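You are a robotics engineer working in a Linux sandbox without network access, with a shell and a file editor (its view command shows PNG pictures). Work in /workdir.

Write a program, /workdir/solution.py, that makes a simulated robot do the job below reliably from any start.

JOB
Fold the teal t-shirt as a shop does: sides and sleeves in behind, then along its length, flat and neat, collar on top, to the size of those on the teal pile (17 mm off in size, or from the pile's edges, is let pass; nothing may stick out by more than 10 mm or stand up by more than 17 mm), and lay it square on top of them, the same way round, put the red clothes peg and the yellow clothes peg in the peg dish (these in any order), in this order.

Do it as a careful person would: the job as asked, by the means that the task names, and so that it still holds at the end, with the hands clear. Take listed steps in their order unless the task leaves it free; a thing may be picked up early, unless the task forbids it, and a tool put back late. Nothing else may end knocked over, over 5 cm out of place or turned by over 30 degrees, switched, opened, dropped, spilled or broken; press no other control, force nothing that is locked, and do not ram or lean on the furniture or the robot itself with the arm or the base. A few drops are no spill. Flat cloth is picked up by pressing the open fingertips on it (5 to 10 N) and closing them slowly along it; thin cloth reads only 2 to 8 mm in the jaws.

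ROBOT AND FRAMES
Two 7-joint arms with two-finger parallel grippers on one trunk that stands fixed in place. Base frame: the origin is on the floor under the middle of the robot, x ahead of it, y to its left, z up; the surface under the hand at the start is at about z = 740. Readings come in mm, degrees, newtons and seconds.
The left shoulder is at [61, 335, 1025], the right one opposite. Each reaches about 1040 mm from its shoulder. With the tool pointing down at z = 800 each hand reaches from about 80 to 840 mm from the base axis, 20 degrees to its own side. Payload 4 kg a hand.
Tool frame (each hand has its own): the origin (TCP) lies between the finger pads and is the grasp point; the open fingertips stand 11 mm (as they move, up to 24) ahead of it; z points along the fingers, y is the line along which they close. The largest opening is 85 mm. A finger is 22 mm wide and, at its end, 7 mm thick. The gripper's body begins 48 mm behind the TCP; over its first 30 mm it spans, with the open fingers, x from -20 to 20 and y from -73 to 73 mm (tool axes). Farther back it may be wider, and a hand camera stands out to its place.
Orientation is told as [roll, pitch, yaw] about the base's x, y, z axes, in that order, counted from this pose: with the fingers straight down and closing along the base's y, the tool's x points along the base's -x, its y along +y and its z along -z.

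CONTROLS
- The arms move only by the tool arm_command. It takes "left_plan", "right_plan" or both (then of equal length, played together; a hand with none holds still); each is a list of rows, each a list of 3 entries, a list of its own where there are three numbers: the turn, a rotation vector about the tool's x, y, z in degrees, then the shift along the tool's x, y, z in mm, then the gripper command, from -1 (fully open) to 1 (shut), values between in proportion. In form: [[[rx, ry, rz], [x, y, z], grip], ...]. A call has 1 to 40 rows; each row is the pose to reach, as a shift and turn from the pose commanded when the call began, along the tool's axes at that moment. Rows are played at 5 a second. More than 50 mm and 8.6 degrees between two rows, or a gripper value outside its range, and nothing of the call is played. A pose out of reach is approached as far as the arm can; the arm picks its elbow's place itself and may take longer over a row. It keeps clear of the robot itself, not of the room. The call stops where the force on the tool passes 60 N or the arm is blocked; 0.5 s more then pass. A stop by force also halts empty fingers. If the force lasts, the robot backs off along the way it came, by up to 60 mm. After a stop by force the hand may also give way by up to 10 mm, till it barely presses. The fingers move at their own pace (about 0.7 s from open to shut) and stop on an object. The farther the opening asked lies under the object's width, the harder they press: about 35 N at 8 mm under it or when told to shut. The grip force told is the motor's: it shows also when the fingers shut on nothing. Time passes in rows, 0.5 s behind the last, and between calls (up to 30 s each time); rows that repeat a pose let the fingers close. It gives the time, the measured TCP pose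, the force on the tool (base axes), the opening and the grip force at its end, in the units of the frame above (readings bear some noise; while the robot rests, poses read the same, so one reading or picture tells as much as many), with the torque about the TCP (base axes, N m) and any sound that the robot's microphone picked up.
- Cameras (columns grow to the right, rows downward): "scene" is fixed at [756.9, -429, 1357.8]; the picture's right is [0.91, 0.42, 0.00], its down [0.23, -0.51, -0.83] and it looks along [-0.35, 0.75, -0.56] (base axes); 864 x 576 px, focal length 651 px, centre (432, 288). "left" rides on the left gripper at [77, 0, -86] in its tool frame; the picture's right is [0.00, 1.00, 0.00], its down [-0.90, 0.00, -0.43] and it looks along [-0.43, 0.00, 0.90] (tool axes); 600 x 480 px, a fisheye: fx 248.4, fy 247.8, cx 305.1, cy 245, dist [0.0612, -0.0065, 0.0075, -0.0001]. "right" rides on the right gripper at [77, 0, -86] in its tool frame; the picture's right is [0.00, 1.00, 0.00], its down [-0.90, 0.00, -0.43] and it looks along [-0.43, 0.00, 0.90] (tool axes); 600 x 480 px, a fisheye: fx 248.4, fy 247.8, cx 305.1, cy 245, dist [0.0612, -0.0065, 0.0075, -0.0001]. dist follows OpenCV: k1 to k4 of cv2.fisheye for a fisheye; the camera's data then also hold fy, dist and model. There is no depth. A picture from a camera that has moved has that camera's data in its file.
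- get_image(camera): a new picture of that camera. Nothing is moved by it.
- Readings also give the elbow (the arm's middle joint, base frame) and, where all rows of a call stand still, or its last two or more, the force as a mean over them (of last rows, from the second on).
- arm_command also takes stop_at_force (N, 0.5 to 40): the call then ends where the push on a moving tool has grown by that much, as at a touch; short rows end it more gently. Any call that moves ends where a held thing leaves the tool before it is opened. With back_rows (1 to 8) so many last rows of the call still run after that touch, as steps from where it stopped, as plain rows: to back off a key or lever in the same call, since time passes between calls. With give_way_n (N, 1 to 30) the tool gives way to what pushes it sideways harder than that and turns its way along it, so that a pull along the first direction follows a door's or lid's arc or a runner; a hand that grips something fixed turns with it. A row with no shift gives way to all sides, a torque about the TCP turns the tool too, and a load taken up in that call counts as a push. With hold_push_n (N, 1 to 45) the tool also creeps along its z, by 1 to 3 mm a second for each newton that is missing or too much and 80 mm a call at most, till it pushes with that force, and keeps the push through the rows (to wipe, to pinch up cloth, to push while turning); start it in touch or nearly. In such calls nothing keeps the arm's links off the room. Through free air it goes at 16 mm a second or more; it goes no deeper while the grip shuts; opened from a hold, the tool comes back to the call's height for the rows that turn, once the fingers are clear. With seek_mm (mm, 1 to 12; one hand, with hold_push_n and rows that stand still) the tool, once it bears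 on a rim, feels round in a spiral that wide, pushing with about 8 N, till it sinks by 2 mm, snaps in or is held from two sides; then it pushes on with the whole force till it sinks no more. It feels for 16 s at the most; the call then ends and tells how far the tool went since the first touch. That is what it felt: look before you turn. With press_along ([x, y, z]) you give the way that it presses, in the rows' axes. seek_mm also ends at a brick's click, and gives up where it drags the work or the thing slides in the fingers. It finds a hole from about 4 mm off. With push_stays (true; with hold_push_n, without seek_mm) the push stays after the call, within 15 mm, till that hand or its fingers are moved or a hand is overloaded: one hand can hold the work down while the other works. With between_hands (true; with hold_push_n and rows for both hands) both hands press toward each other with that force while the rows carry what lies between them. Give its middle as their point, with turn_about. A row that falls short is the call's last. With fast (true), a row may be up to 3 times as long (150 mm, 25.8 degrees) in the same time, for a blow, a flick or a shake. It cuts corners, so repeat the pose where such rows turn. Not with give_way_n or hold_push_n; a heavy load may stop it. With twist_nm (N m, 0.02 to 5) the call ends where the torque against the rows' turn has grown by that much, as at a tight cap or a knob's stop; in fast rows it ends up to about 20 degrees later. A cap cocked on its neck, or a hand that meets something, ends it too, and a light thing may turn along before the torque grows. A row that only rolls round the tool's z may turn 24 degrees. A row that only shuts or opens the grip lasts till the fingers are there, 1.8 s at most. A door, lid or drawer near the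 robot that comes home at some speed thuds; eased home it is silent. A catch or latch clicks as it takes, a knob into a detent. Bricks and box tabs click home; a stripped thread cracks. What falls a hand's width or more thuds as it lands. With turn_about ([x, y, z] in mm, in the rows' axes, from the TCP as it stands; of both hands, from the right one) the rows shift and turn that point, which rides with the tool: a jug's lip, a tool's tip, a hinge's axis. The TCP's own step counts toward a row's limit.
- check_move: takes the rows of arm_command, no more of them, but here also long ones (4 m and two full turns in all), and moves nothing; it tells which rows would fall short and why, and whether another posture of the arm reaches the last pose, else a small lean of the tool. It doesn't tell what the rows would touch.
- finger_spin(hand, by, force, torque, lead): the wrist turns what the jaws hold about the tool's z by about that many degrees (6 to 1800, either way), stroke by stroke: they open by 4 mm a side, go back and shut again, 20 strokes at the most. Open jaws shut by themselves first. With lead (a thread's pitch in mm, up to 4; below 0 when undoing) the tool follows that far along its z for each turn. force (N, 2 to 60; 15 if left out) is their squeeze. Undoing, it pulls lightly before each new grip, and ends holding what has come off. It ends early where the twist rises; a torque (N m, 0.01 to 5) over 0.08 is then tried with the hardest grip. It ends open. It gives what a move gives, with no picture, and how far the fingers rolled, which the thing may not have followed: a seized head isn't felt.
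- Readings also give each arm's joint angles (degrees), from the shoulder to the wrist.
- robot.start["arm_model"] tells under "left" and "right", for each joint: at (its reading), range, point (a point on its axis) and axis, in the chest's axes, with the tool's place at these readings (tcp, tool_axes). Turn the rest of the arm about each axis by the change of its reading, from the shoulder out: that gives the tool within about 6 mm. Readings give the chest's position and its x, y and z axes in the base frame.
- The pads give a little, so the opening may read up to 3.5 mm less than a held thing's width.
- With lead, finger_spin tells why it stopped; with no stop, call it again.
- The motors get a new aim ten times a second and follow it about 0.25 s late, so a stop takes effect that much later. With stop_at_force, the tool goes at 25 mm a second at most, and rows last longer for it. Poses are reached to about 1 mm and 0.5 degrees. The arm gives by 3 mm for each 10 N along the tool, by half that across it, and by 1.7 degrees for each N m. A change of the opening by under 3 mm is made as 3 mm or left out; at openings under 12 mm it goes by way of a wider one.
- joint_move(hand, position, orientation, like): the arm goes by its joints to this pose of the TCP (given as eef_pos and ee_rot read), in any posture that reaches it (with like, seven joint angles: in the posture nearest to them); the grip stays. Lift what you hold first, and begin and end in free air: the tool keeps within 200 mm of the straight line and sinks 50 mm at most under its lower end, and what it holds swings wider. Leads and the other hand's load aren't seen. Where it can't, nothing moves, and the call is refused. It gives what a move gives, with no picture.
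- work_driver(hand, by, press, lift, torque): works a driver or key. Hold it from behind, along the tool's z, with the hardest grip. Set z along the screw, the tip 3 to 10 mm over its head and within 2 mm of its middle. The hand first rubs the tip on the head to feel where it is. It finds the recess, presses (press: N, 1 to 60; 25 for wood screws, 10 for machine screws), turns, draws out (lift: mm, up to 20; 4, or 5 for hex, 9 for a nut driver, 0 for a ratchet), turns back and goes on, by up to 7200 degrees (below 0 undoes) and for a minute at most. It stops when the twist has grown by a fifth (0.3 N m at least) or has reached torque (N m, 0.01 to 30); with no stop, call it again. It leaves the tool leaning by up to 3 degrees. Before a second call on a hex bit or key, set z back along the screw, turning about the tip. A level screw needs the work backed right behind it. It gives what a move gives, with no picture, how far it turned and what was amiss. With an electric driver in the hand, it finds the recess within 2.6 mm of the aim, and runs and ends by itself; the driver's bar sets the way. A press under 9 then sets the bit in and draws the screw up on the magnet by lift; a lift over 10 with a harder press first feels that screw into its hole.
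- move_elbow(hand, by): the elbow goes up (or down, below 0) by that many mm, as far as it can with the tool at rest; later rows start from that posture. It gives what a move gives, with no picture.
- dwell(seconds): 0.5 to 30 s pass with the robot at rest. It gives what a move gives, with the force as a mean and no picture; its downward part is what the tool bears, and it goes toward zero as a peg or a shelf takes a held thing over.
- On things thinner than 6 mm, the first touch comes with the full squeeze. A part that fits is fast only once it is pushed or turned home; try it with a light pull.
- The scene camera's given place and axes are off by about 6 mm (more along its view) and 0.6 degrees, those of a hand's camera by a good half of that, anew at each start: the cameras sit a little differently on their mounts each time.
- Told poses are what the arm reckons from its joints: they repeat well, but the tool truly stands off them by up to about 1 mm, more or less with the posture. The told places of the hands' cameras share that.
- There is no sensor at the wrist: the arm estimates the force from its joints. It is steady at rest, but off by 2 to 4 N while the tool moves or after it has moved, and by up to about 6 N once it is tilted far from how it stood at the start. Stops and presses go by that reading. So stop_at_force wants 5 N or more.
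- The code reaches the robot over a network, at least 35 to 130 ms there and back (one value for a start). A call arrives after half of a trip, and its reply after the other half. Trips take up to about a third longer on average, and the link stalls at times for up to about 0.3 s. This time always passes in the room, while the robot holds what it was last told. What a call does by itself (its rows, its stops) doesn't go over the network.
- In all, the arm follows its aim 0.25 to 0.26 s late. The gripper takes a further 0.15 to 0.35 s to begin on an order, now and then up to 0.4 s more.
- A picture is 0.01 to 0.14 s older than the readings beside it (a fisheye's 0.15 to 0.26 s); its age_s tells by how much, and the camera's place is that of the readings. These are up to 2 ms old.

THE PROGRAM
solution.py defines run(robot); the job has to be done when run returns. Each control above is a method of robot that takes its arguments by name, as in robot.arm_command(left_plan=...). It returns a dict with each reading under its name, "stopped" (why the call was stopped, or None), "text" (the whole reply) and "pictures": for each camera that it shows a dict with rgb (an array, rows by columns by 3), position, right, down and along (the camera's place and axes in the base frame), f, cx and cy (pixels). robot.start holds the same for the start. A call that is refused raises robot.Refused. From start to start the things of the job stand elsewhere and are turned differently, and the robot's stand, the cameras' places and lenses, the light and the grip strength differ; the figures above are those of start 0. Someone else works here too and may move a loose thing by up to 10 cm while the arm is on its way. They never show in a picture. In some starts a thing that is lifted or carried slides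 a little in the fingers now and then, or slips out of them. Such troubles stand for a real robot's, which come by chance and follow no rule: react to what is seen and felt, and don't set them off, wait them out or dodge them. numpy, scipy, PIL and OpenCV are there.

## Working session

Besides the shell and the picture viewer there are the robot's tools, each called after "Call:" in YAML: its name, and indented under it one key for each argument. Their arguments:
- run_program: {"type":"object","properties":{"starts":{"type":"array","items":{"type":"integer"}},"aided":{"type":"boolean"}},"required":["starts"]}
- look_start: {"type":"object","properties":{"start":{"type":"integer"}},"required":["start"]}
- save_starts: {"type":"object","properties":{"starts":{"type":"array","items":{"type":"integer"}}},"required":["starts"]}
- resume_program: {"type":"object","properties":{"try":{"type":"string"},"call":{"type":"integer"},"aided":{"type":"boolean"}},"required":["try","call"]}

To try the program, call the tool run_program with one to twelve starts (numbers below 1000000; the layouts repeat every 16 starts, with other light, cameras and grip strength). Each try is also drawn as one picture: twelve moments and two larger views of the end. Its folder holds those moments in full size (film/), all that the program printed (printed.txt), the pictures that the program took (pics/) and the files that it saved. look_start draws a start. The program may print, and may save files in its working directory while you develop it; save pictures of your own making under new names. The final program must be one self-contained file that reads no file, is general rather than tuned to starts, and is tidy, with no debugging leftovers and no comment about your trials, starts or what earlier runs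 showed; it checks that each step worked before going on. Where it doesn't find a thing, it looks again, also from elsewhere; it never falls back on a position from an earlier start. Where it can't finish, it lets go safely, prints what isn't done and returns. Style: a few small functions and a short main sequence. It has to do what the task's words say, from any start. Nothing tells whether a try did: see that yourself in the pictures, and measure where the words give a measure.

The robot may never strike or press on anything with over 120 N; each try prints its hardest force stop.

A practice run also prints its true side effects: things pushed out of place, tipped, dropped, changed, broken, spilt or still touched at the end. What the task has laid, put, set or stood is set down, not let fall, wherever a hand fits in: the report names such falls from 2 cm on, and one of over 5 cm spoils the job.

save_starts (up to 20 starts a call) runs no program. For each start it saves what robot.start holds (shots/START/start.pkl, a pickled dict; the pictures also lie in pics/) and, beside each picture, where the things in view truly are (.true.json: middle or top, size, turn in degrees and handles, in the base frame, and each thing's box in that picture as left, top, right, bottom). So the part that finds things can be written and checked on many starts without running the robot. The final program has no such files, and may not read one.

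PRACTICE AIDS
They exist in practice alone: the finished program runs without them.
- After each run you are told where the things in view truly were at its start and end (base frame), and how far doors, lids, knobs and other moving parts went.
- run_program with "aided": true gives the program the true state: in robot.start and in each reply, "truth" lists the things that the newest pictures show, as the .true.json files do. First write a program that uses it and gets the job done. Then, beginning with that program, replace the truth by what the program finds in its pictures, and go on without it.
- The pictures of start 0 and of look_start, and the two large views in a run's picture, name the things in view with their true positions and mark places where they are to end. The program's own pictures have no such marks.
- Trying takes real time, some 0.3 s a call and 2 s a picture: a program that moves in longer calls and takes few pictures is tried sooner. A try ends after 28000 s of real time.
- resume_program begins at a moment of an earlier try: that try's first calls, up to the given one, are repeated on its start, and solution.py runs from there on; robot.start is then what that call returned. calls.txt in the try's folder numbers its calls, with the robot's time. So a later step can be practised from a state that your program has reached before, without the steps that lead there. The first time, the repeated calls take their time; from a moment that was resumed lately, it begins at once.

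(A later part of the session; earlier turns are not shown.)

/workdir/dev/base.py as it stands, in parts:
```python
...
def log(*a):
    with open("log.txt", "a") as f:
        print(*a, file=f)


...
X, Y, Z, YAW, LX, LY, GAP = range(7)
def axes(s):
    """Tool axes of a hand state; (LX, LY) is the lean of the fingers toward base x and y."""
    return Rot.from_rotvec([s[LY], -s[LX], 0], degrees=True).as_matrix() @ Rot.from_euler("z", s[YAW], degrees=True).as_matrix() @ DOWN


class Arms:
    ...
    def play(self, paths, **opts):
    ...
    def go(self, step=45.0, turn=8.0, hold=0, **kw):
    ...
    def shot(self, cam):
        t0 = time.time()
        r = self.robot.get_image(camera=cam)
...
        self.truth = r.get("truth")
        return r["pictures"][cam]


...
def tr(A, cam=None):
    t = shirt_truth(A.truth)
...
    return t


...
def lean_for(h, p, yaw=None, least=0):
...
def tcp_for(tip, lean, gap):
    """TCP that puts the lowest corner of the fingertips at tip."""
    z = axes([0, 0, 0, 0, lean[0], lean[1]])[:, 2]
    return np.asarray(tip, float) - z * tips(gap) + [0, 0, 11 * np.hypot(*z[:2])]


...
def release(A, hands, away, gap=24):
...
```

View /workdir/pics/m.png

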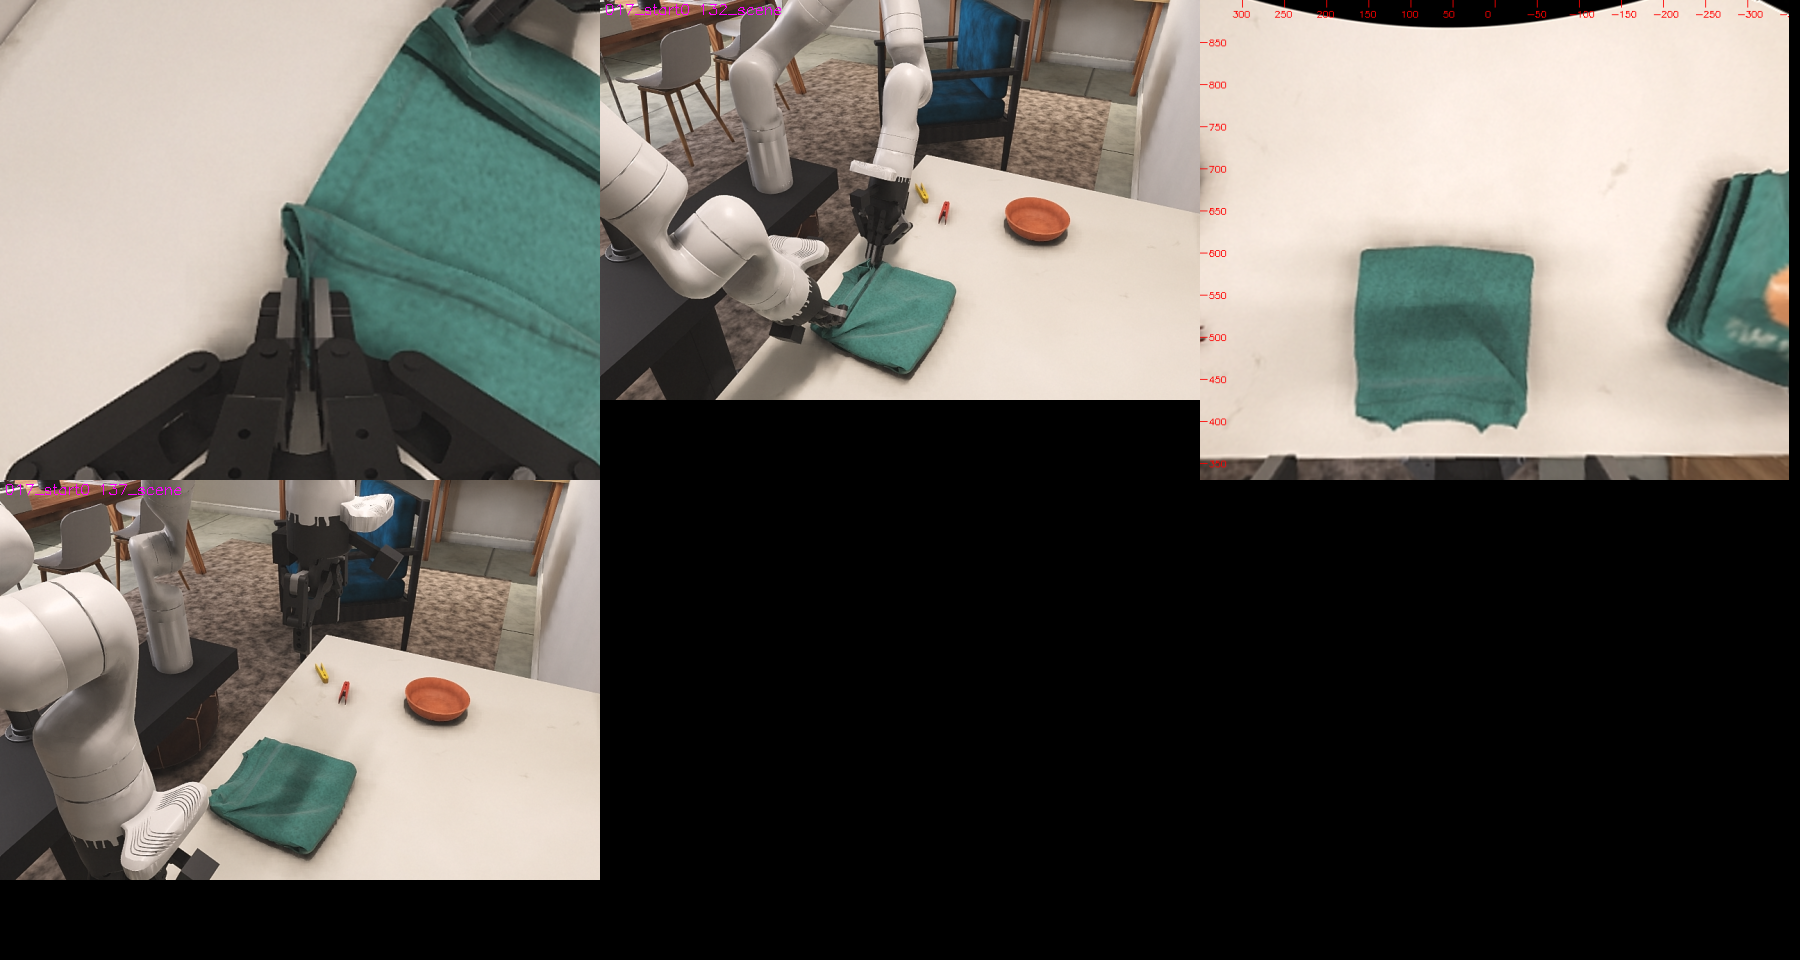

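```bash
cd /workdir && ls && ls dev && cat dev/base.py
```

```text
dev
pics
runs
shots
solution.py
start0
base.py
cam.py
e1.py
e10.py
e11.py
e2.py
e3.py
e4.py
e5.py
e6.py
e7.py
e8.py
e9.py
layouts.py
mont.py
show.py
import time
import numpy as np
import cv2
from scipy.spatial.transform import Rotation as Rot

def log(*a):
    with open("log.txt", "a") as f:
        print(*a, file=f)


HANDS = ("left", "right")
DOWN = np.diag([-1.0, 1.0, -1.0])
X, Y, Z, YAW, LX, LY, GAP = range(7)


def axes(s):
    """Tool axes of a hand state; (LX, LY) is the lean of the fingers toward base x and y."""
    return Rot.from_rotvec([s[LY], -s[LX], 0], degrees=True).as_matrix() @ Rot.from_euler("z", s[YAW], degrees=True).as_matrix() @ DOWN


class Arms:
    def __init__(self, robot):
        self.robot = robot
        self.last = robot.start
        self.state = {}
        for h in HANDS:
            j7 = self.last[h + "_joint angles"][6]
            p = self.last[h + "_eef_pos"]
            side = 1 if h == "left" else -1
            self.state[h] = self.measured(h, 180 - side * j7 + np.degrees(np.arctan2(p[1] - 335 * side, p[0] - 60)))
            self.state[h][GAP] = 0 if self.last[h + "_grip_width"] < 12 else self.last[h + "_grip_width"]

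    def measured(self, h, yaw_near):
        R = Rot.from_euler("xyz", self.last[h + "_ee_rot"], degrees=True).as_matrix() @ DOWN
        z = R[:, 2]
        lean = z[:2] / max(np.hypot(*z[:2]), 1e-9) * np.degrees(np.arccos(np.clip(-z[2], -1, 1)))
        flat = Rot.from_rotvec([-lean[1], lean[0], 0], degrees=True).as_matrix() @ R @ DOWN
        yaw = np.degrees(np.arctan2(flat[1, 0], flat[0, 0]))
        yaw = yaw_near + (yaw - yaw_near + 180) % 360 - 180
        return np.array([*self.last[h + "_eef_pos"], yaw, *lean, self.last[h + "_grip_width"]])

    def play(self, paths, **opts):
        n = max(len(p) for p in paths.values())
        paths = {h: list(p) + [p[-1]] * (n - len(p)) for h, p in paths.items()}
        for i in range(0, n, 40):
            plans = {}
            for h, path in paths.items():
                p0, R0 = self.state[h][:3], axes(self.state[h])
                plans[h + "_plan"] = [[Rot.from_matrix(R0.T @ axes(s)).as_rotvec(degrees=True).tolist(),
                                       (R0.T @ (s[:3] - p0)).tolist(), float(np.clip(1 - s[GAP] / 42.5, -1, 1))] for s in path[i:i + 40]]
            t0 = time.time()
            self.last = self.robot.arm_command(**plans, **opts)
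            bad = False
            for h, path in paths.items():
                s = path[min(i + 39, n - 1)].copy()
                m = self.measured(h, s[YAW])
                err = np.linalg.norm(m[:3] - s[:3])
                off = self.last["stopped"] or err > 6 or abs(m[YAW] - s[YAW]) > 4
                bad = bad or off
                if off or "hold_push_n" in opts:
                    s[:GAP] = m[:GAP]
                self.state[h] = s
                log("  %.1f" % self.last["clock"], h, "rows", len(plans[h + "_plan"]), "at", m.round(1).tolist(), "err %.1f" % err, "F", self.last[h + "_force"], "j", np.round(self.last[h + "_joint angles"]).astype(int).tolist(), "real %.1f" % (time.time() - t0))
            for line in self.last["text"].split("\n"):
                if not line.startswith(("clock", "left_", "right_", "chest")) and "joints allow" not in line:
                    log("     >", line)
            if bad:
                break
        return self.last

    def go(self, step=45.0, turn=8.0, hold=0, **kw):
        ways = {h: kw.pop(h) for h in HANDS if h in kw}
        ways = {h: (w if isinstance(w, list) else [w]) for h, w in ways.items()}
        now = {h: self.state[h].copy() for h in ways}
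        paths = {h: [] for h in ways}
        for k in range(max(len(w) for w in ways.values())):
            to, n = {}, 1
            for h, w in ways.items():
                to[h] = now[h].copy()
                for key, v in (w[k] if k < len(w) else {}).items():
                    to[h][{"xy": slice(0, 2), "p": slice(0, 3), "x": X, "y": Y, "z": Z, "yaw": YAW, "lean": slice(LX, GAP), "gap": GAP}[key]] = v
                d = to[h] - now[h]
                n = max(n, int(np.ceil(max(np.linalg.norm(d[:3]) / step, (abs(d[YAW]) + np.hypot(d[LX], d[LY])) / turn))))
            for h in ways:
                paths[h] += [now[h] + (to[h] - now[h]) * t for t in np.arange(1, n + 1) / n]
            now = to
        for h in ways:
            paths[h] += [paths[h][-1]] * hold
        return self.play(paths, **kw)

    def shot(self, cam):
        t0 = time.time()
        r = self.robot.get_image(camera=cam)
        log("  shot", cam, "real %.1f" % (time.time() - t0))
        self.truth = r.get("truth")
        return r["pictures"][cam]


def shirt_truth(t):
    if isinstance(t, dict):
        t = t.get("truth") or []
    for x in t:
        if x["name"] == "teal t-shirt":
            return x


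TABLE = 740.0


def tips(gap):
    return np.sqrt(57.5 ** 2 - (gap / 2 - 5.5) ** 2) - 33


def pinch(A, spots, gap=40, press=1.5, rows=5, above=45):
    """spots: hand -> (xy, yaw)"""
    A.go(**{h: [dict(xy=xy, z=TABLE + tips(gap) + above, yaw=yaw, gap=gap, lean=[0, 0])] for h, (xy, yaw) in spots.items()})
    paths = {}
    for h in spots:
        s = A.state[h].copy()
        path = []
        for dz in (15, 4, 0, 0):
            s = s.copy(); s[Z] = TABLE + tips(gap) - press + dz; path.append(s)
        for g in list(np.linspace(gap, 0, rows + 1)[1:]) + [0, 0]:
            s = s.copy(); s[GAP] = g; s[Z] = TABLE + tips(g) - press; path.append(s)
        paths[h] = path
    return A.play(paths)


def tr(A, cam=None):
    t = shirt_truth(A.truth)
    log("   truth", t and {k: t[k] for k in ("own_corners", "neck", "lies_open", "top_z", "corners")})
    return t


SHOULDER = {"left": np.array([60.0, 333, 1025]), "right": np.array([60.0, -333, 1025])}


def reachable(h, p, lean):
    z = axes([0, 0, 0, 0, lean[0], lean[1]])[:, 2]
    arm = np.asarray(p, float) - 309.5 * z - SHOULDER[h]
    d = np.linalg.norm(arm)
    if not 270 < d < 722:
        return False
    along = arm / d
    up = np.array([0, 0, 1.0]) - along[2] * along
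    bend = np.arccos((d * d + 314.4 ** 2 - 420.8 ** 2) / (2 * d * 314.4))
    fore = np.cos(bend) * along - np.sin(bend) * up / np.linalg.norm(up)
    return fore @ z > np.cos(np.radians(111))


def lean_for(h, p, yaw=None, least=0):
    ps = np.atleast_2d(np.asarray(p, float))
    out = ps[:, :2].mean(0) - SHOULDER[h][:2]
    way = out / np.linalg.norm(out)
    if yaw is not None:
        way = np.array([np.cos(np.radians(yaw)), np.sin(np.radians(yaw))])
        way *= np.sign(way @ out)
    for a in range(least, 80, 2):
        if all(reachable(h, p, way * a) for p in ps):
            return way * a


def tcp_for(tip, lean, gap):
    """TCP that puts the lowest corner of the fingertips at tip."""
    z = axes([0, 0, 0, 0, lean[0], lean[1]])[:, 2]
    return np.asarray(tip, float) - z * tips(gap) + [0, 0, 11 * np.hypot(*z[:2])]


def pinch2(A, spots, gap=30, press=1.5, z=TABLE, leans=None):
    leans = leans or {h: lean_for(h, [*xy, z + 70], yaw) for h, (xy, yaw) in spots.items()}
    A.go(**{h: [dict(p=tcp_for([*xy, z + 35], leans[h], gap), yaw=yaw, gap=gap, lean=leans[h])] for h, (xy, yaw) in spots.items()})
    paths = {}
    for h in spots:
        s = A.state[h].copy()
        path = []
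        for dz, g in ((10, gap), (2, gap), (0, gap), (0, gap / 2), (0, 0)):
            s = s.copy(); s[GAP] = g; s[:3] = tcp_for([*spots[h][0], z - press + dz], leans[h], g); path.append(s)
        paths[h] = path
    return A.play(paths)


def arc(A, goals, rise=0.4, end=8, n=8):
    paths = {}
    for h, xy in goals.items():
        s = A.state[h].copy(); a = s[:2].copy(); d = np.asarray(xy) - a
        path = []
        for t in np.linspace(0, np.pi, n + 1)[1:]:
            s = s.copy(); s[:2] = a + d * (1 - np.cos(t)) / 2
            s[Z] = TABLE + 24 + end * t / np.pi + rise * np.linalg.norm(d) * np.sin(t); path.append(s)
        paths[h] = path
    return A.play(paths)


def release(A, hands, away, gap=24):
    paths = {}
    for h in hands:
        s = A.state[h].copy(); s[GAP] = gap
        u = s.copy(); u[:2] += np.asarray(away) * 12; u[Z] += 10
        v = u.copy(); v[Z] += 45
        paths[h] = [s, u, v]
    return A.play(paths)


def top(A, h="left", p=(560, 60, 1080)):
    A.go(**{h: dict(p=p, yaw=180, gap=85, lean=[0, 0])})
    A.shot(h); return tr(A)


def variant(tag):
    import os
    for i in range(100):
        try:
            os.mkdir("/tmp/var_%s_%d" % (tag, i))
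            log("variant", i, time.time())
            return i
        except FileExistsError:
            pass


def over(A, h, xy, z=850, yaw=180, gap=28, axis=True):
    lean = lean_for(h, [*xy, z], yaw if axis else None)
    A.go(**{h: dict(p=[*xy, z], yaw=yaw, gap=gap, lean=lean)})


def fold(A, h, a, b, yaw=180, gap=28, rise=0.4, end=8, n=7, z=TABLE, shot=None):
    a, b = np.array(a, float), np.array(b, float)
    lean = lean_for(h, [[*a, 860], [*b, 860]], yaw)
    A.go(**{h: dict(p=[*a, 850], yaw=yaw, gap=gap, lean=lean)})
    pinch2(A, {h: (a, yaw)}, gap=gap, z=z, leans={h: lean})
    s = A.state[h].copy(); d = b - a
    path = []
    for t in np.linspace(0, np.pi, n + 1)[1:]:
        tip = np.r_[a + d * (1 - np.cos(t)) / 2, TABLE + end * t / np.pi + rise * np.linalg.norm(d) * np.sin(t)]
        s = s.copy(); s[:3] = tcp_for(tip, s[LX:GAP], 0); path.append(s)
    A.play({h: path})
    if shot:
        A.shot(shot)
    release(A, [h], d / np.linalg.norm(d))


def check(A, **goals):
    plans = {}
    for h, s in goals.items():
        s = np.array(s, float)
        p0, R0 = A.state[h][:3], axes(A.state[h])
        plans[h + "_plan"] = [[Rot.from_matrix(R0.T @ axes(s)).as_rotvec(degrees=True).tolist(), (R0.T @ (s[:3] - p0)).tolist(), float(np.clip(1 - s[GAP] / 42.5, -1, 1))]]
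    r = A.robot.check_move(**plans)
    return r["text"]


def fold2(A, a, b, yaws, leans0, leans1, gap=28, rise=0.4, end=20, n=12, z=TABLE):
    A.go(**{h: dict(p=tcp_for([*a[h], 830], leans0[h], gap), yaw=yaws[h], gap=gap, lean=leans0[h]) for h in HANDS})
    pinch2(A, {h: (a[h], yaws[h]) for h in HANDS}, gap=gap, z=z, leans=leans0)
    paths = {}
    for h in HANDS:
        s = A.state[h].copy(); d = np.subtract(b[h], a[h]); paths[h] = []
        for t in np.linspace(0, np.pi, n + 1)[1:]:
            f = (1 - np.cos(t)) / 2
            tip = np.r_[a[h] + d * f, TABLE + end * t / np.pi + rise * np.linalg.norm(d) * np.sin(t)]
            s = s.copy(); s[LX:GAP] = np.add(leans0[h], np.subtract(leans1[h], leans0[h]) * t / np.pi); s[:3] = tcp_for(tip, s[LX:GAP], 0); paths[h].append(s)
    A.play(paths)
    A.shot("scene")
    release(A, HANDS, d / np.linalg.norm(d))
```

```bash
cd /workdir && cat dev/e11.py dev/e10.py dev/cam.py dev/show.py dev/layouts.py; ls tries 2>/dev/null | head -50
```

```text
def run(robot):
    A = Arms(robot)
    def ln(yaw, a):
        return -a * np.array([np.cos(np.radians(yaw)), np.sin(np.radians(yaw))])
    A.go(left=dict(p=[700, 250, 880], lean=ln(120, 33), yaw=120), right=dict(p=[700, -130, 880], lean=ln(240, 33), yaw=240))
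    a = {"left": np.array([803, 62 + 80]), "right": np.array([803, 62 - 80])}
    b = {"left": [440, 62 + 78], "right": [440, 62 - 78]}
    y0 = {"left": 120, "right": 240}; y1 = {"left": 80, "right": 280}
    l0 = {h: ln(y0[h], 33) for h in HANDS}; l1 = {"left": [0, -30], "right": [0, 30]}
    A.go(**{h: dict(p=tcp_for([*a[h], 800], l0[h], 32), gap=32) for h in HANDS})
    pinch2(A, {h: (a[h], y0[h]) for h in HANDS}, gap=32, leans=l0)
    A.shot("left")
    paths = {}
    for h in HANDS:
        s = A.state[h].copy(); d = np.subtract(b[h], a[h]); paths[h] = []
        for t in np.linspace(0, np.pi, 15)[1:]:
            tip = np.r_[a[h] + d * (1 - np.cos(t)) / 2, TABLE + 28 * t / np.pi + 0.38 * np.linalg.norm(d) * np.sin(t)]
            s = s.copy(); s[LX:GAP] = np.add(l0[h], np.subtract(l1[h], l0[h]) * t / np.pi); s[YAW] = y0[h] + (y1[h] - y0[h]) * t / np.pi
            s[:3] = tcp_for(tip, s[LX:GAP], 0); paths[h].append(s)
    A.play(paths)
    A.shot("scene")
    release(A, HANDS, [-1, 0])
    A.go(left=dict(p=[500, 250, 900], lean=[0, 0], yaw=180), right=dict(p=[500, -250, 900], lean=[0, 0], yaw=180))
    top(A); A.shot("scene")

def run(robot):
    A = Arms(robot)
    A.go(left=dict(p=[600, 300, 950], lean=[0, 0]))
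    fold(A, "right", [772, -80], [790, 62 - 38], rise=0.45)
    A.go(right=dict(p=[600, -200, 950], lean=[0, 0]))
    top(A)
    A.go(left=dict(p=[700, 250, 880], lean=[20, 0]), right=dict(p=[700, -130, 880], lean=[25, 0]))
    fold2(A, {"left": np.array([798, 62 + 86]), "right": np.array([798, 62 - 86])}, {"left": [455, 62 + 82], "right": [455, 62 - 82]},
          {"left": 165, "right": 195}, {"left": [24, -6.5], "right": [24, 6.5]}, {"left": [48, -13], "right": [48, 13]}, n=14)
    A.go(left=dict(p=[500, 250, 900], lean=[0, 0], yaw=180), right=dict(p=[500, -250, 900], lean=[0, 0], yaw=180))
    top(A); A.shot("scene")
import numpy as np, cv2, json, pickle
def project(pic, P):
    P=np.asarray(P,float)
    d=P-np.asarray(pic['position'])
    x,y,z=d@np.asarray(pic['right']),d@np.asarray(pic['down']),d@np.asarray(pic['along'])
    if 'dist' in pic:
        r=np.hypot(x,y)+1e-9; t=np.arctan2(r,z); k=pic['dist']; t2=t*t
        s=t*(1+t2*(k[0]+t2*(k[1]+t2*(k[2]+t2*k[3]))))/r
        return np.stack([pic['cx']+pic['f']*s*x, pic['cy']+pic['fy']*s*y],-1)
    z=np.maximum(z,1e-6)
    return np.stack([pic['cx']+pic['f']*x/z, pic['cy']+pic['f']*y/z],-1)
def load(path):
    p=json.load(open(path.replace('.png','.json')))
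    p['rgb']=cv2.imread(path)[...,::-1].copy()
    return p
def ortho(pic,z=740,x0=1100,x1=100,y0=800,y1=-900,res=2.0):
    # up = +x, left = +y
    xs=np.arange(x0,x1,-res); ys=np.arange(y0,y1,-res)
    X,Y=np.meshgrid(xs,ys,indexing='ij')
    uv=project(pic,np.stack([X,Y,np.full_like(X,z)],-1)).astype(np.float32)
    return cv2.remap(pic['rgb'],uv[...,0],uv[...,1],cv2.INTER_CUBIC)
def grid(pic,z=742,x0=900,x1=330,y0=350,y1=-350,res=1.0):
    o=ortho(pic,z,x0,x1,y0,y1,res)[...,::-1].copy()
    for x in range(int(np.ceil(x1/50))*50,int(x0),50):
        r=int((x0-x)/res); cv2.line(o,(0,r),(8,r),(0,0,255),1); cv2.putText(o,str(x),(10,r+4),0,0.35,(0,0,255))
    for y in range(int(np.ceil(y1/50))*50,int(y0),50):
        c=int((y0-y)/res); cv2.line(o,(c,0),(c,8),(0,0,255),1); cv2.putText(o,str(y),(c-12,20),0,0.35,(0,0,255))
    return o
import sys,glob,re; sys.path.insert(0,'/workdir/dev')
from cam import *; from mont import mont
def show(run,first=0,w=450,cols=4,**g):
    out=[]
    for f in sorted(glob.glob(f'runs/{run}/pics/*.png')):
        if int(f.split('/')[-1][:3])<first: continue
        p=load(f)
        if 'dist' in p and p['position'][2]>1050 and p['along'][2]<-0.85: out.append(grid(p,**g))
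        elif 'dist' in p: out.append(cv2.imread(f)[80:400,100:500])
        else: out.append(f)
    mont(out,'pics/m.png',w,cols)
if __name__=='__main__': show(sys.argv[1],int(sys.argv[2]),int(sys.argv[3]),int(sys.argv[4]))
import sys; sys.path.insert(0,'dev')
from cam import *
ims=[]
for i in range(16):
    p=load(f'shots/{i}/pics/000_right.png'); q=load(f'shots/{i}/pics/000_left.png')
    o=ortho(p,790,1100,150,700,-950,4)[...,::-1].copy()
    ol=ortho(q,760,1100,150,700,-950,4)[...,::-1].copy()
    dark=o.astype(int).sum(2)<200
    o[dark]=ol[dark]
    def px(x,y): return (int((700-y)/4),int((1100-x)/4))
    for y,c in ((335,(255,0,0)),(-335,(0,0,255))): cv2.circle(o,px(60,y),735//4,c,1)
    cv2.line(o,px(1100,0),px(150,0),(0,0,0),1)
    for x in (400,600,800): cv2.line(o,px(x,700),px(x,650),(0,255,255),1)
    cv2.putText(o,str(i),(5,20),0,0.7,(255,0,255),2)
    ims.append(o)
cv2.imwrite('pics/m.png',np.vstack([np.hstack(ims[r*4:r*4+4]) for r in range(4)]))
```

```bash
cd /workdir && ls runs && ls runs/017_start0 runs/017_start0/pics | head -80 && tail -5 runs/017_start0/calls.txt && cat shots/0/pics/000_scene.true.json | head -c 3000
```

```text
002_start1
003_start0
004_start0
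005_start0
006_start0
006_start2
006_start7
007_start0
008_start0
009_start0
010_start0
011_start0
012_start0
013_start0
014_start0
015_start0
016_start0
017_start0
runs/017_start0:
calls.txt
film
film.png
log.txt
pics
printed.txt
solution.py

runs/017_start0/pics:
129_left.json
129_left.png
132_scene.json
132_scene.png
136_left.json
136_left.png
137_scene.json
137_scene.png
95 217.6 s arm_command
96 221.5 s arm_command
97 223.3 s arm_command
98 223.4 s get_image
99 223.5 s get_image
{"time_s": 0.0, "things": [{"name": "teal t-shirt", "centre": [601.0, -22.0, 766.0], "corners": [[672.0, 68.0, 748.0], [510.0, 52.0, 746.0], [514.0, -72.0, 771.0], [659.0, -142.0, 747.0]], "top_z": 813.0, "own_corners": [[615.0, -34.0, 741.0], [604.0, 31.0, 741.0], [597.0, 73.0, 745.0], [636.0, -114.0, 741.0]], "lies_open": 0.24, "neck": [642.0, 86.0, 741.0], "box": [359, 444, 547, 576]}, {"name": "clothes peg", "centre": [497.0, 387.0, 747.0], "size": [72.0, 17.0, 15.0], "yaw": -79.0, "tilt": 0, "foot_top_z": [740.0, 755.0], "box": [487, 290, 504, 324]}, {"name": "dish", "top": [694.0, 419.0, 747.0], "size": [68.0, 68.0], "yaw": -52.0}, {"name": "clothes peg", "centre": [419.0, 441.0, 747.0], "size": [72.0, 17.0, 15.0], "yaw": 128.0, "tilt": 0, "foot_top_z": [740.0, 755.0], "box": [454, 263, 473, 293]}]}
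```

View /workdir/pics/m.png

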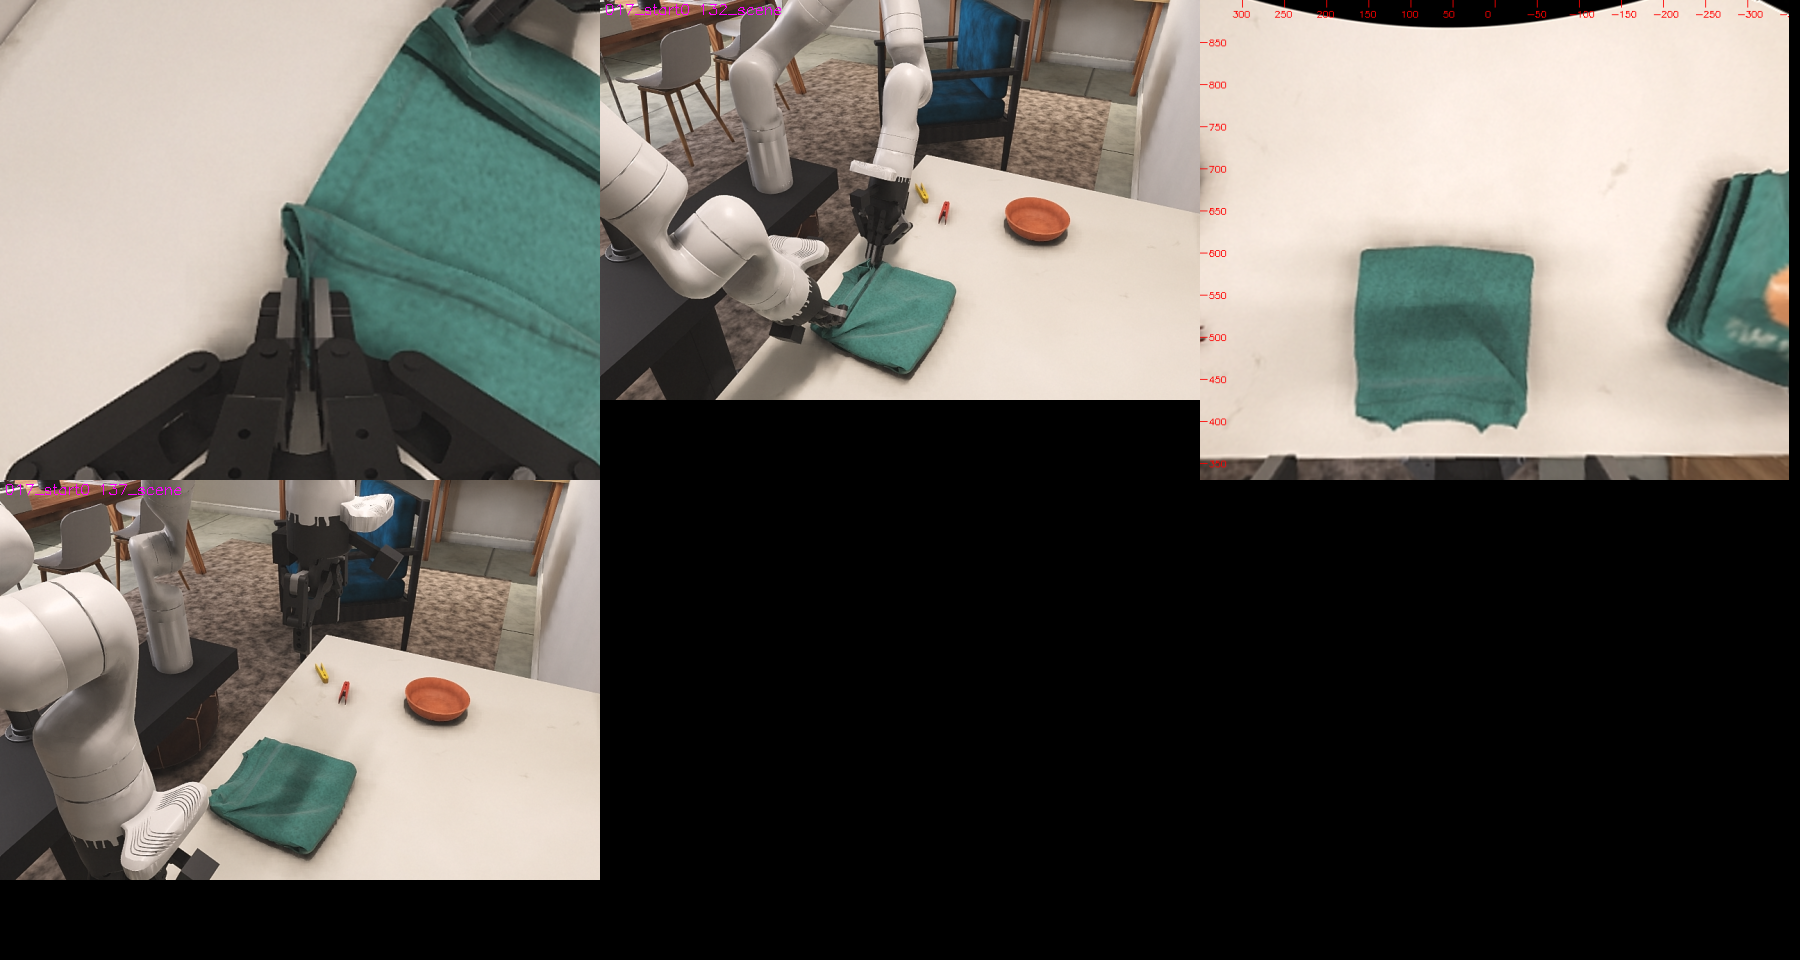

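View /workdir/start0/pics/000_scene.png

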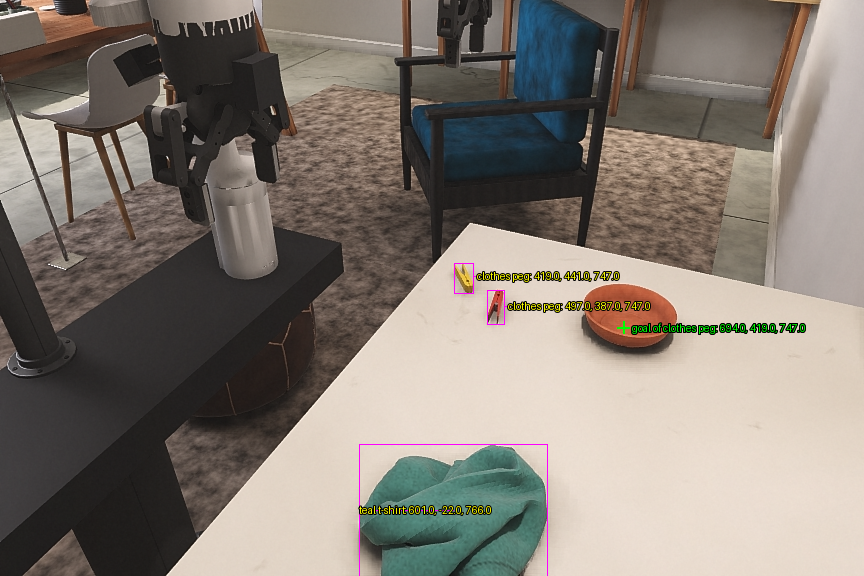

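```bash
cd /workdir && cat > dev/e12.py <<'E'

def run(robot):
    A = Arms(robot)
    A.go(left=dict(p=[450, 400, 1050], lean=[0, 0]))
    g = 50
    a = np.array([605 - 15, 62.0])
    lean = lean_for("right", [[*a, 780], [*a, 1050]], None)
    log("lean", lean)
    lean = np.array([0, 12.0])
    A.go(right=dict(p=tcp_for([*a, 820], lean, g), yaw=270, gap=g, lean=lean))
    pinch2(A, {"right": (a, 270)}, gap=g, press=-2, leans={"right": lean})
    log("width", A.last["right_grip_width"])
    A.shot("scene")
    s = A.state["right"].copy()
    path = []
    for t in np.linspace(0, np.pi / 2, 7)[1:]:
        u = s.copy(); u[X] -= 150 * (1 - np.cos(t)); u[Z] += 330 * np.sin(t) * t / (np.pi / 2); u[LY] = 12 + 12 * t / (np.pi / 2); path.append(u)
    A.play({"right": path})
    A.shot("scene")
    d = np.array([np.cos(np.radians(-23)), np.sin(np.radians(-23))]); c = np.array([571, -326.0])
    A.go(right=dict(p=[*(c + d * 110), 1090], yaw=270 - 23, lean=d * 15), step=30)
    A.go(left=dict(p=[560, 60, 1000], lean=[0, -40], yaw=270))
    A.shot("left"); A.shot("scene")
    ways = [dict(p=[*(c + d * u), 802 + z], lean=d * l) for u, z, l in ((110, 240, 15), (80, 205, 15), (40, 175, 15), (-10, 130, 18), (-55, 85, 20), (-85, 50, 22), (-105, 32, 24))]
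    A.go(right=ways[:3], step=30)
    A.shot("left")
    A.go(right=ways[3:], step=30)
    A.shot("left"); A.shot("scene")
    release(A, ["right"], -d, gap=40)
    A.shot("left")
    A.go(right=dict(p=[540, -326, 1100], lean=[0, 0], yaw=180, gap=85))
    A.shot("right"); tr(A); A.shot("scene")
E
cat dev/base.py dev/e12.py > solution.py
```

```text
(no output)
```

Call:
resume_program:
  try: "017_start0"
  call: 99
  aided: true

```text
start 0: the program crashed; ended at 234 s after 6 calls; force stops 0; side effects: sh tee is still touched; picture: runs/018_start0/film.png
truly, at the start (base frame, mm): teal t-shirt middle [601.0, -22.0, 766.0], its own corners (two of the hem, then the upper outer ends) [[615.0, -34.0, 741.0], [604.0, 31.0, 741.0], [597.0, 73.0, 745.0], [636.0, -114.0, 741.0]], the middle of its top edge [642.0, 86.0, 741.0], 24% lying open; clothes peg middle [497.0, 387.0, 747.0], turned -79.0 degrees; dish top [694.0, 419.0, 747.0], turned -52.0 degrees; clothes peg middle [419.0, 441.0, 747.0], turned 128.0 degrees
truly, at the end (base frame, mm): teal t-shirt middle [518.0, 59.0, 753.0], its own corners (two of the hem, then the upper outer ends) [[414.0, 10.0, 748.0], [412.0, 124.0, 753.0], [484.0, 98.0, 759.0], [496.0, 21.0, 761.0]], the middle of its top edge [404.0, 67.0, 742.0], 27% lying open; clothes peg middle [497.0, 387.0, 747.0], turned -79.0 degrees; dish top [694.0, 419.0, 747.0], turned -52.0 degrees; clothes peg middle [419.0, 441.0, 747.0], turned 128.0 degrees; peg dish middle [694.0, 419.0, 761.0], turned -52.0 degrees; folded teal t-shirt middle [576.0, -321.0, 771.0], turned -112.0 degrees; folded teal t-shirt middle [568.0, -323.0, 750.0], turned -115.0 degrees; folded teal t-shirt middle [571.0, -326.0,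 792.0], turned -113.0 degrees
Traceback (most recent call last):
  File "solution.py", line 281, in run
    A.play({"right": path})
    ~~~~~~^^^^^^^^^^^^^^^^^
  File "solution.py", line 52, in play
    self.last = self.robot.arm_command(**plans, **opts)
                ~~~~~~~~~~~~~~~~~~~~~~^^^^^^^^^^^^^^^^^
Refused: row 3 steps farther than a row can; nothing moved
```

```bash
cd /workdir && python - <<'E'
s=open('dev/base.py').read()
s=s.replace("""        for i in range(0, n, 40):
            plans = {}""","""        fine = {h: [] for h in paths}
        for k in range(n):
            a = {h: paths[h][k - 1] if k else self.state[h] for h in paths}
            m = max(int(np.ceil(max(np.linalg.norm(paths[h][k][:3] - a[h][:3]) / 49, np.degrees(Rot.from_matrix(axes(a[h]).T @ axes(paths[h][k])).magnitude()) / 8.3, 1))) for h in paths)
            for h in paths:
                fine[h] += [a[h] + (paths[h][k] - a[h]) * t for t in np.arange(1, m + 1) / m]
        paths = fine
        n = len(fine[h])
        for i in range(0, n, 40):
            plans = {}""")
open('dev/base.py','w').write(s)
E
cat dev/base.py dev/e12.py > solution.py; cat runs/018_start0/log.txt
```

```text
  226.4 left rows 8 at [451.4, 398.5, 1050.1, 179.6, 0.0, 0.0, 84.8] err 2.1 F [1.0, 2.4, -1.5] j [0, 13, 13, 92, -3, 76, 14] real 2.9
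lean [3.20724704 2.39030676]
  229.6 right rows 13 at [591.3, 56.9, 841.4, 269.8, -0.2, 11.6, 50.0] err 2.1 F [-1.7, -1.0, -1.5] j [34, 53, 6, 62, -17, 60, 67] real 3.5
  231.1 right rows 1 at [591.9, 57.8, 798.2, 269.6, -0.0, 11.8, 50.0] err 1.9 F [-2.0, -1.1, 0.5] j [34, 56, 5, 64, -18, 55, 68] real 2.0
  233.3 right rows 5 at [591.0, 57.4, 770.6, 269.7, 0.1, 11.7, 4.0] err 2.8 F [-2.9, -0.6, 2.9] j [33, 58, 4, 65, -18, 52, 69] real 13.3
width 4.0
  shot scene real 1.6
```

Call:
resume_program:
  try: "017_start0"
  call: 99
  aided: true

```text
start 0: the program ran to its end; ended at 255 s after 21 calls; force stops 0; side effects: none; picture: runs/019_start0/film.png
truly, at the start (base frame, mm): teal t-shirt middle [601.0, -22.0, 766.0], its own corners (two of the hem, then the upper outer ends) [[615.0, -34.0, 741.0], [604.0, 31.0, 741.0], [597.0, 73.0, 745.0], [636.0, -114.0, 741.0]], the middle of its top edge [642.0, 86.0, 741.0], 24% lying open; clothes peg middle [497.0, 387.0, 747.0], turned -79.0 degrees; dish top [694.0, 419.0, 747.0], turned -52.0 degrees; clothes peg middle [419.0, 441.0, 747.0], turned 128.0 degrees
truly, at the end (base frame, mm): teal t-shirt middle [562.0, -334.0, 826.0], its own corners (two of the hem, then the upper outer ends) [[604.0, -396.0, 804.0], [634.0, -310.0, 804.0], [619.0, -323.0, 822.0], [575.0, -390.0, 834.0]], the middle of its top edge [649.0, -370.0, 811.0], 24% lying open; clothes peg middle [497.0, 387.0, 747.0], turned -79.0 degrees; dish top [694.0, 419.0, 747.0], turned -52.0 degrees; clothes peg middle [419.0, 441.0, 747.0], turned 128.0 degrees; folded teal t-shirt middle [571.0, -326.0, 792.0], turned -113.0 degrees; folded teal t-shirt middle [576.0, -321.0, 771.0], turned -112.0 degrees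; folded teal t-shirt middle [568.0, -323.0, 750.0], turned -115.0 degrees
```

```bash
cd /workdir && tail -12 runs/019_start0/log.txt | cut -c1-260; ls runs/019_start0/pics | grep png; python dev/show.py 019_start0 0 600 3
```

```text
  shot scene real 1.5
  247.2 right rows 6 at [607.6, -341.8, 978.3, 246.8, 13.7, -6.1, 4.0] err 1.3 F [-1.7, -0.7, -1.9] j [14, 27, 18, 88, -3, 53, 69] real 12.6
  shot left real 1.5
  249.7 right rows 9 at [474.4, -285.0, 835.8, 246.7, 22.3, -9.8, 4.0] err 1.8 F [-1.7, -1.2, 0.5] j [42, 28, 32, 131, 8, 6, 43] real 17.2
  shot left real 1.6
  shot scene real 1.6
  251.8 right rows 3 at [463.4, -279.9, 890.1, 246.8, 22.2, -9.5, 40.0] err 1.2 F [-0.6, -0.7, -2.0] j [50, 19, 40, 129, 8, 17, 45] real 10.8
  shot left real 1.1
  255.0 right rows 12 at [539.9, -324.8, 1100.5, 179.7, 0.1, -0.3, 85.2] err 1.3 F [-2.2, -1.6, 0.5] j [28, 27, 47, 68, -19, 92, 15] real 2.6
  shot right real 1.0
   truth {'own_corners': [[604.0, -396.0, 804.0], [634.0, -310.0, 804.0], [619.0, -323.0, 822.0], [575.0, -390.0, 834.0]], 'neck': [649.0, -370.0, 811.0], 'lies_open': 0.24, 'top_z': 878.0, 'corners': [[671.0, -329.0, 825.0], [529.0, -229.0, 822.0], [457.0, -3
  shot scene real 0.8
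140_scene.png
145_scene.png
147_scene.png
150_left.png
151_scene.png
153_left.png
155_left.png
156_scene.png
158_left.png
160_right.png
161_scene.png
```

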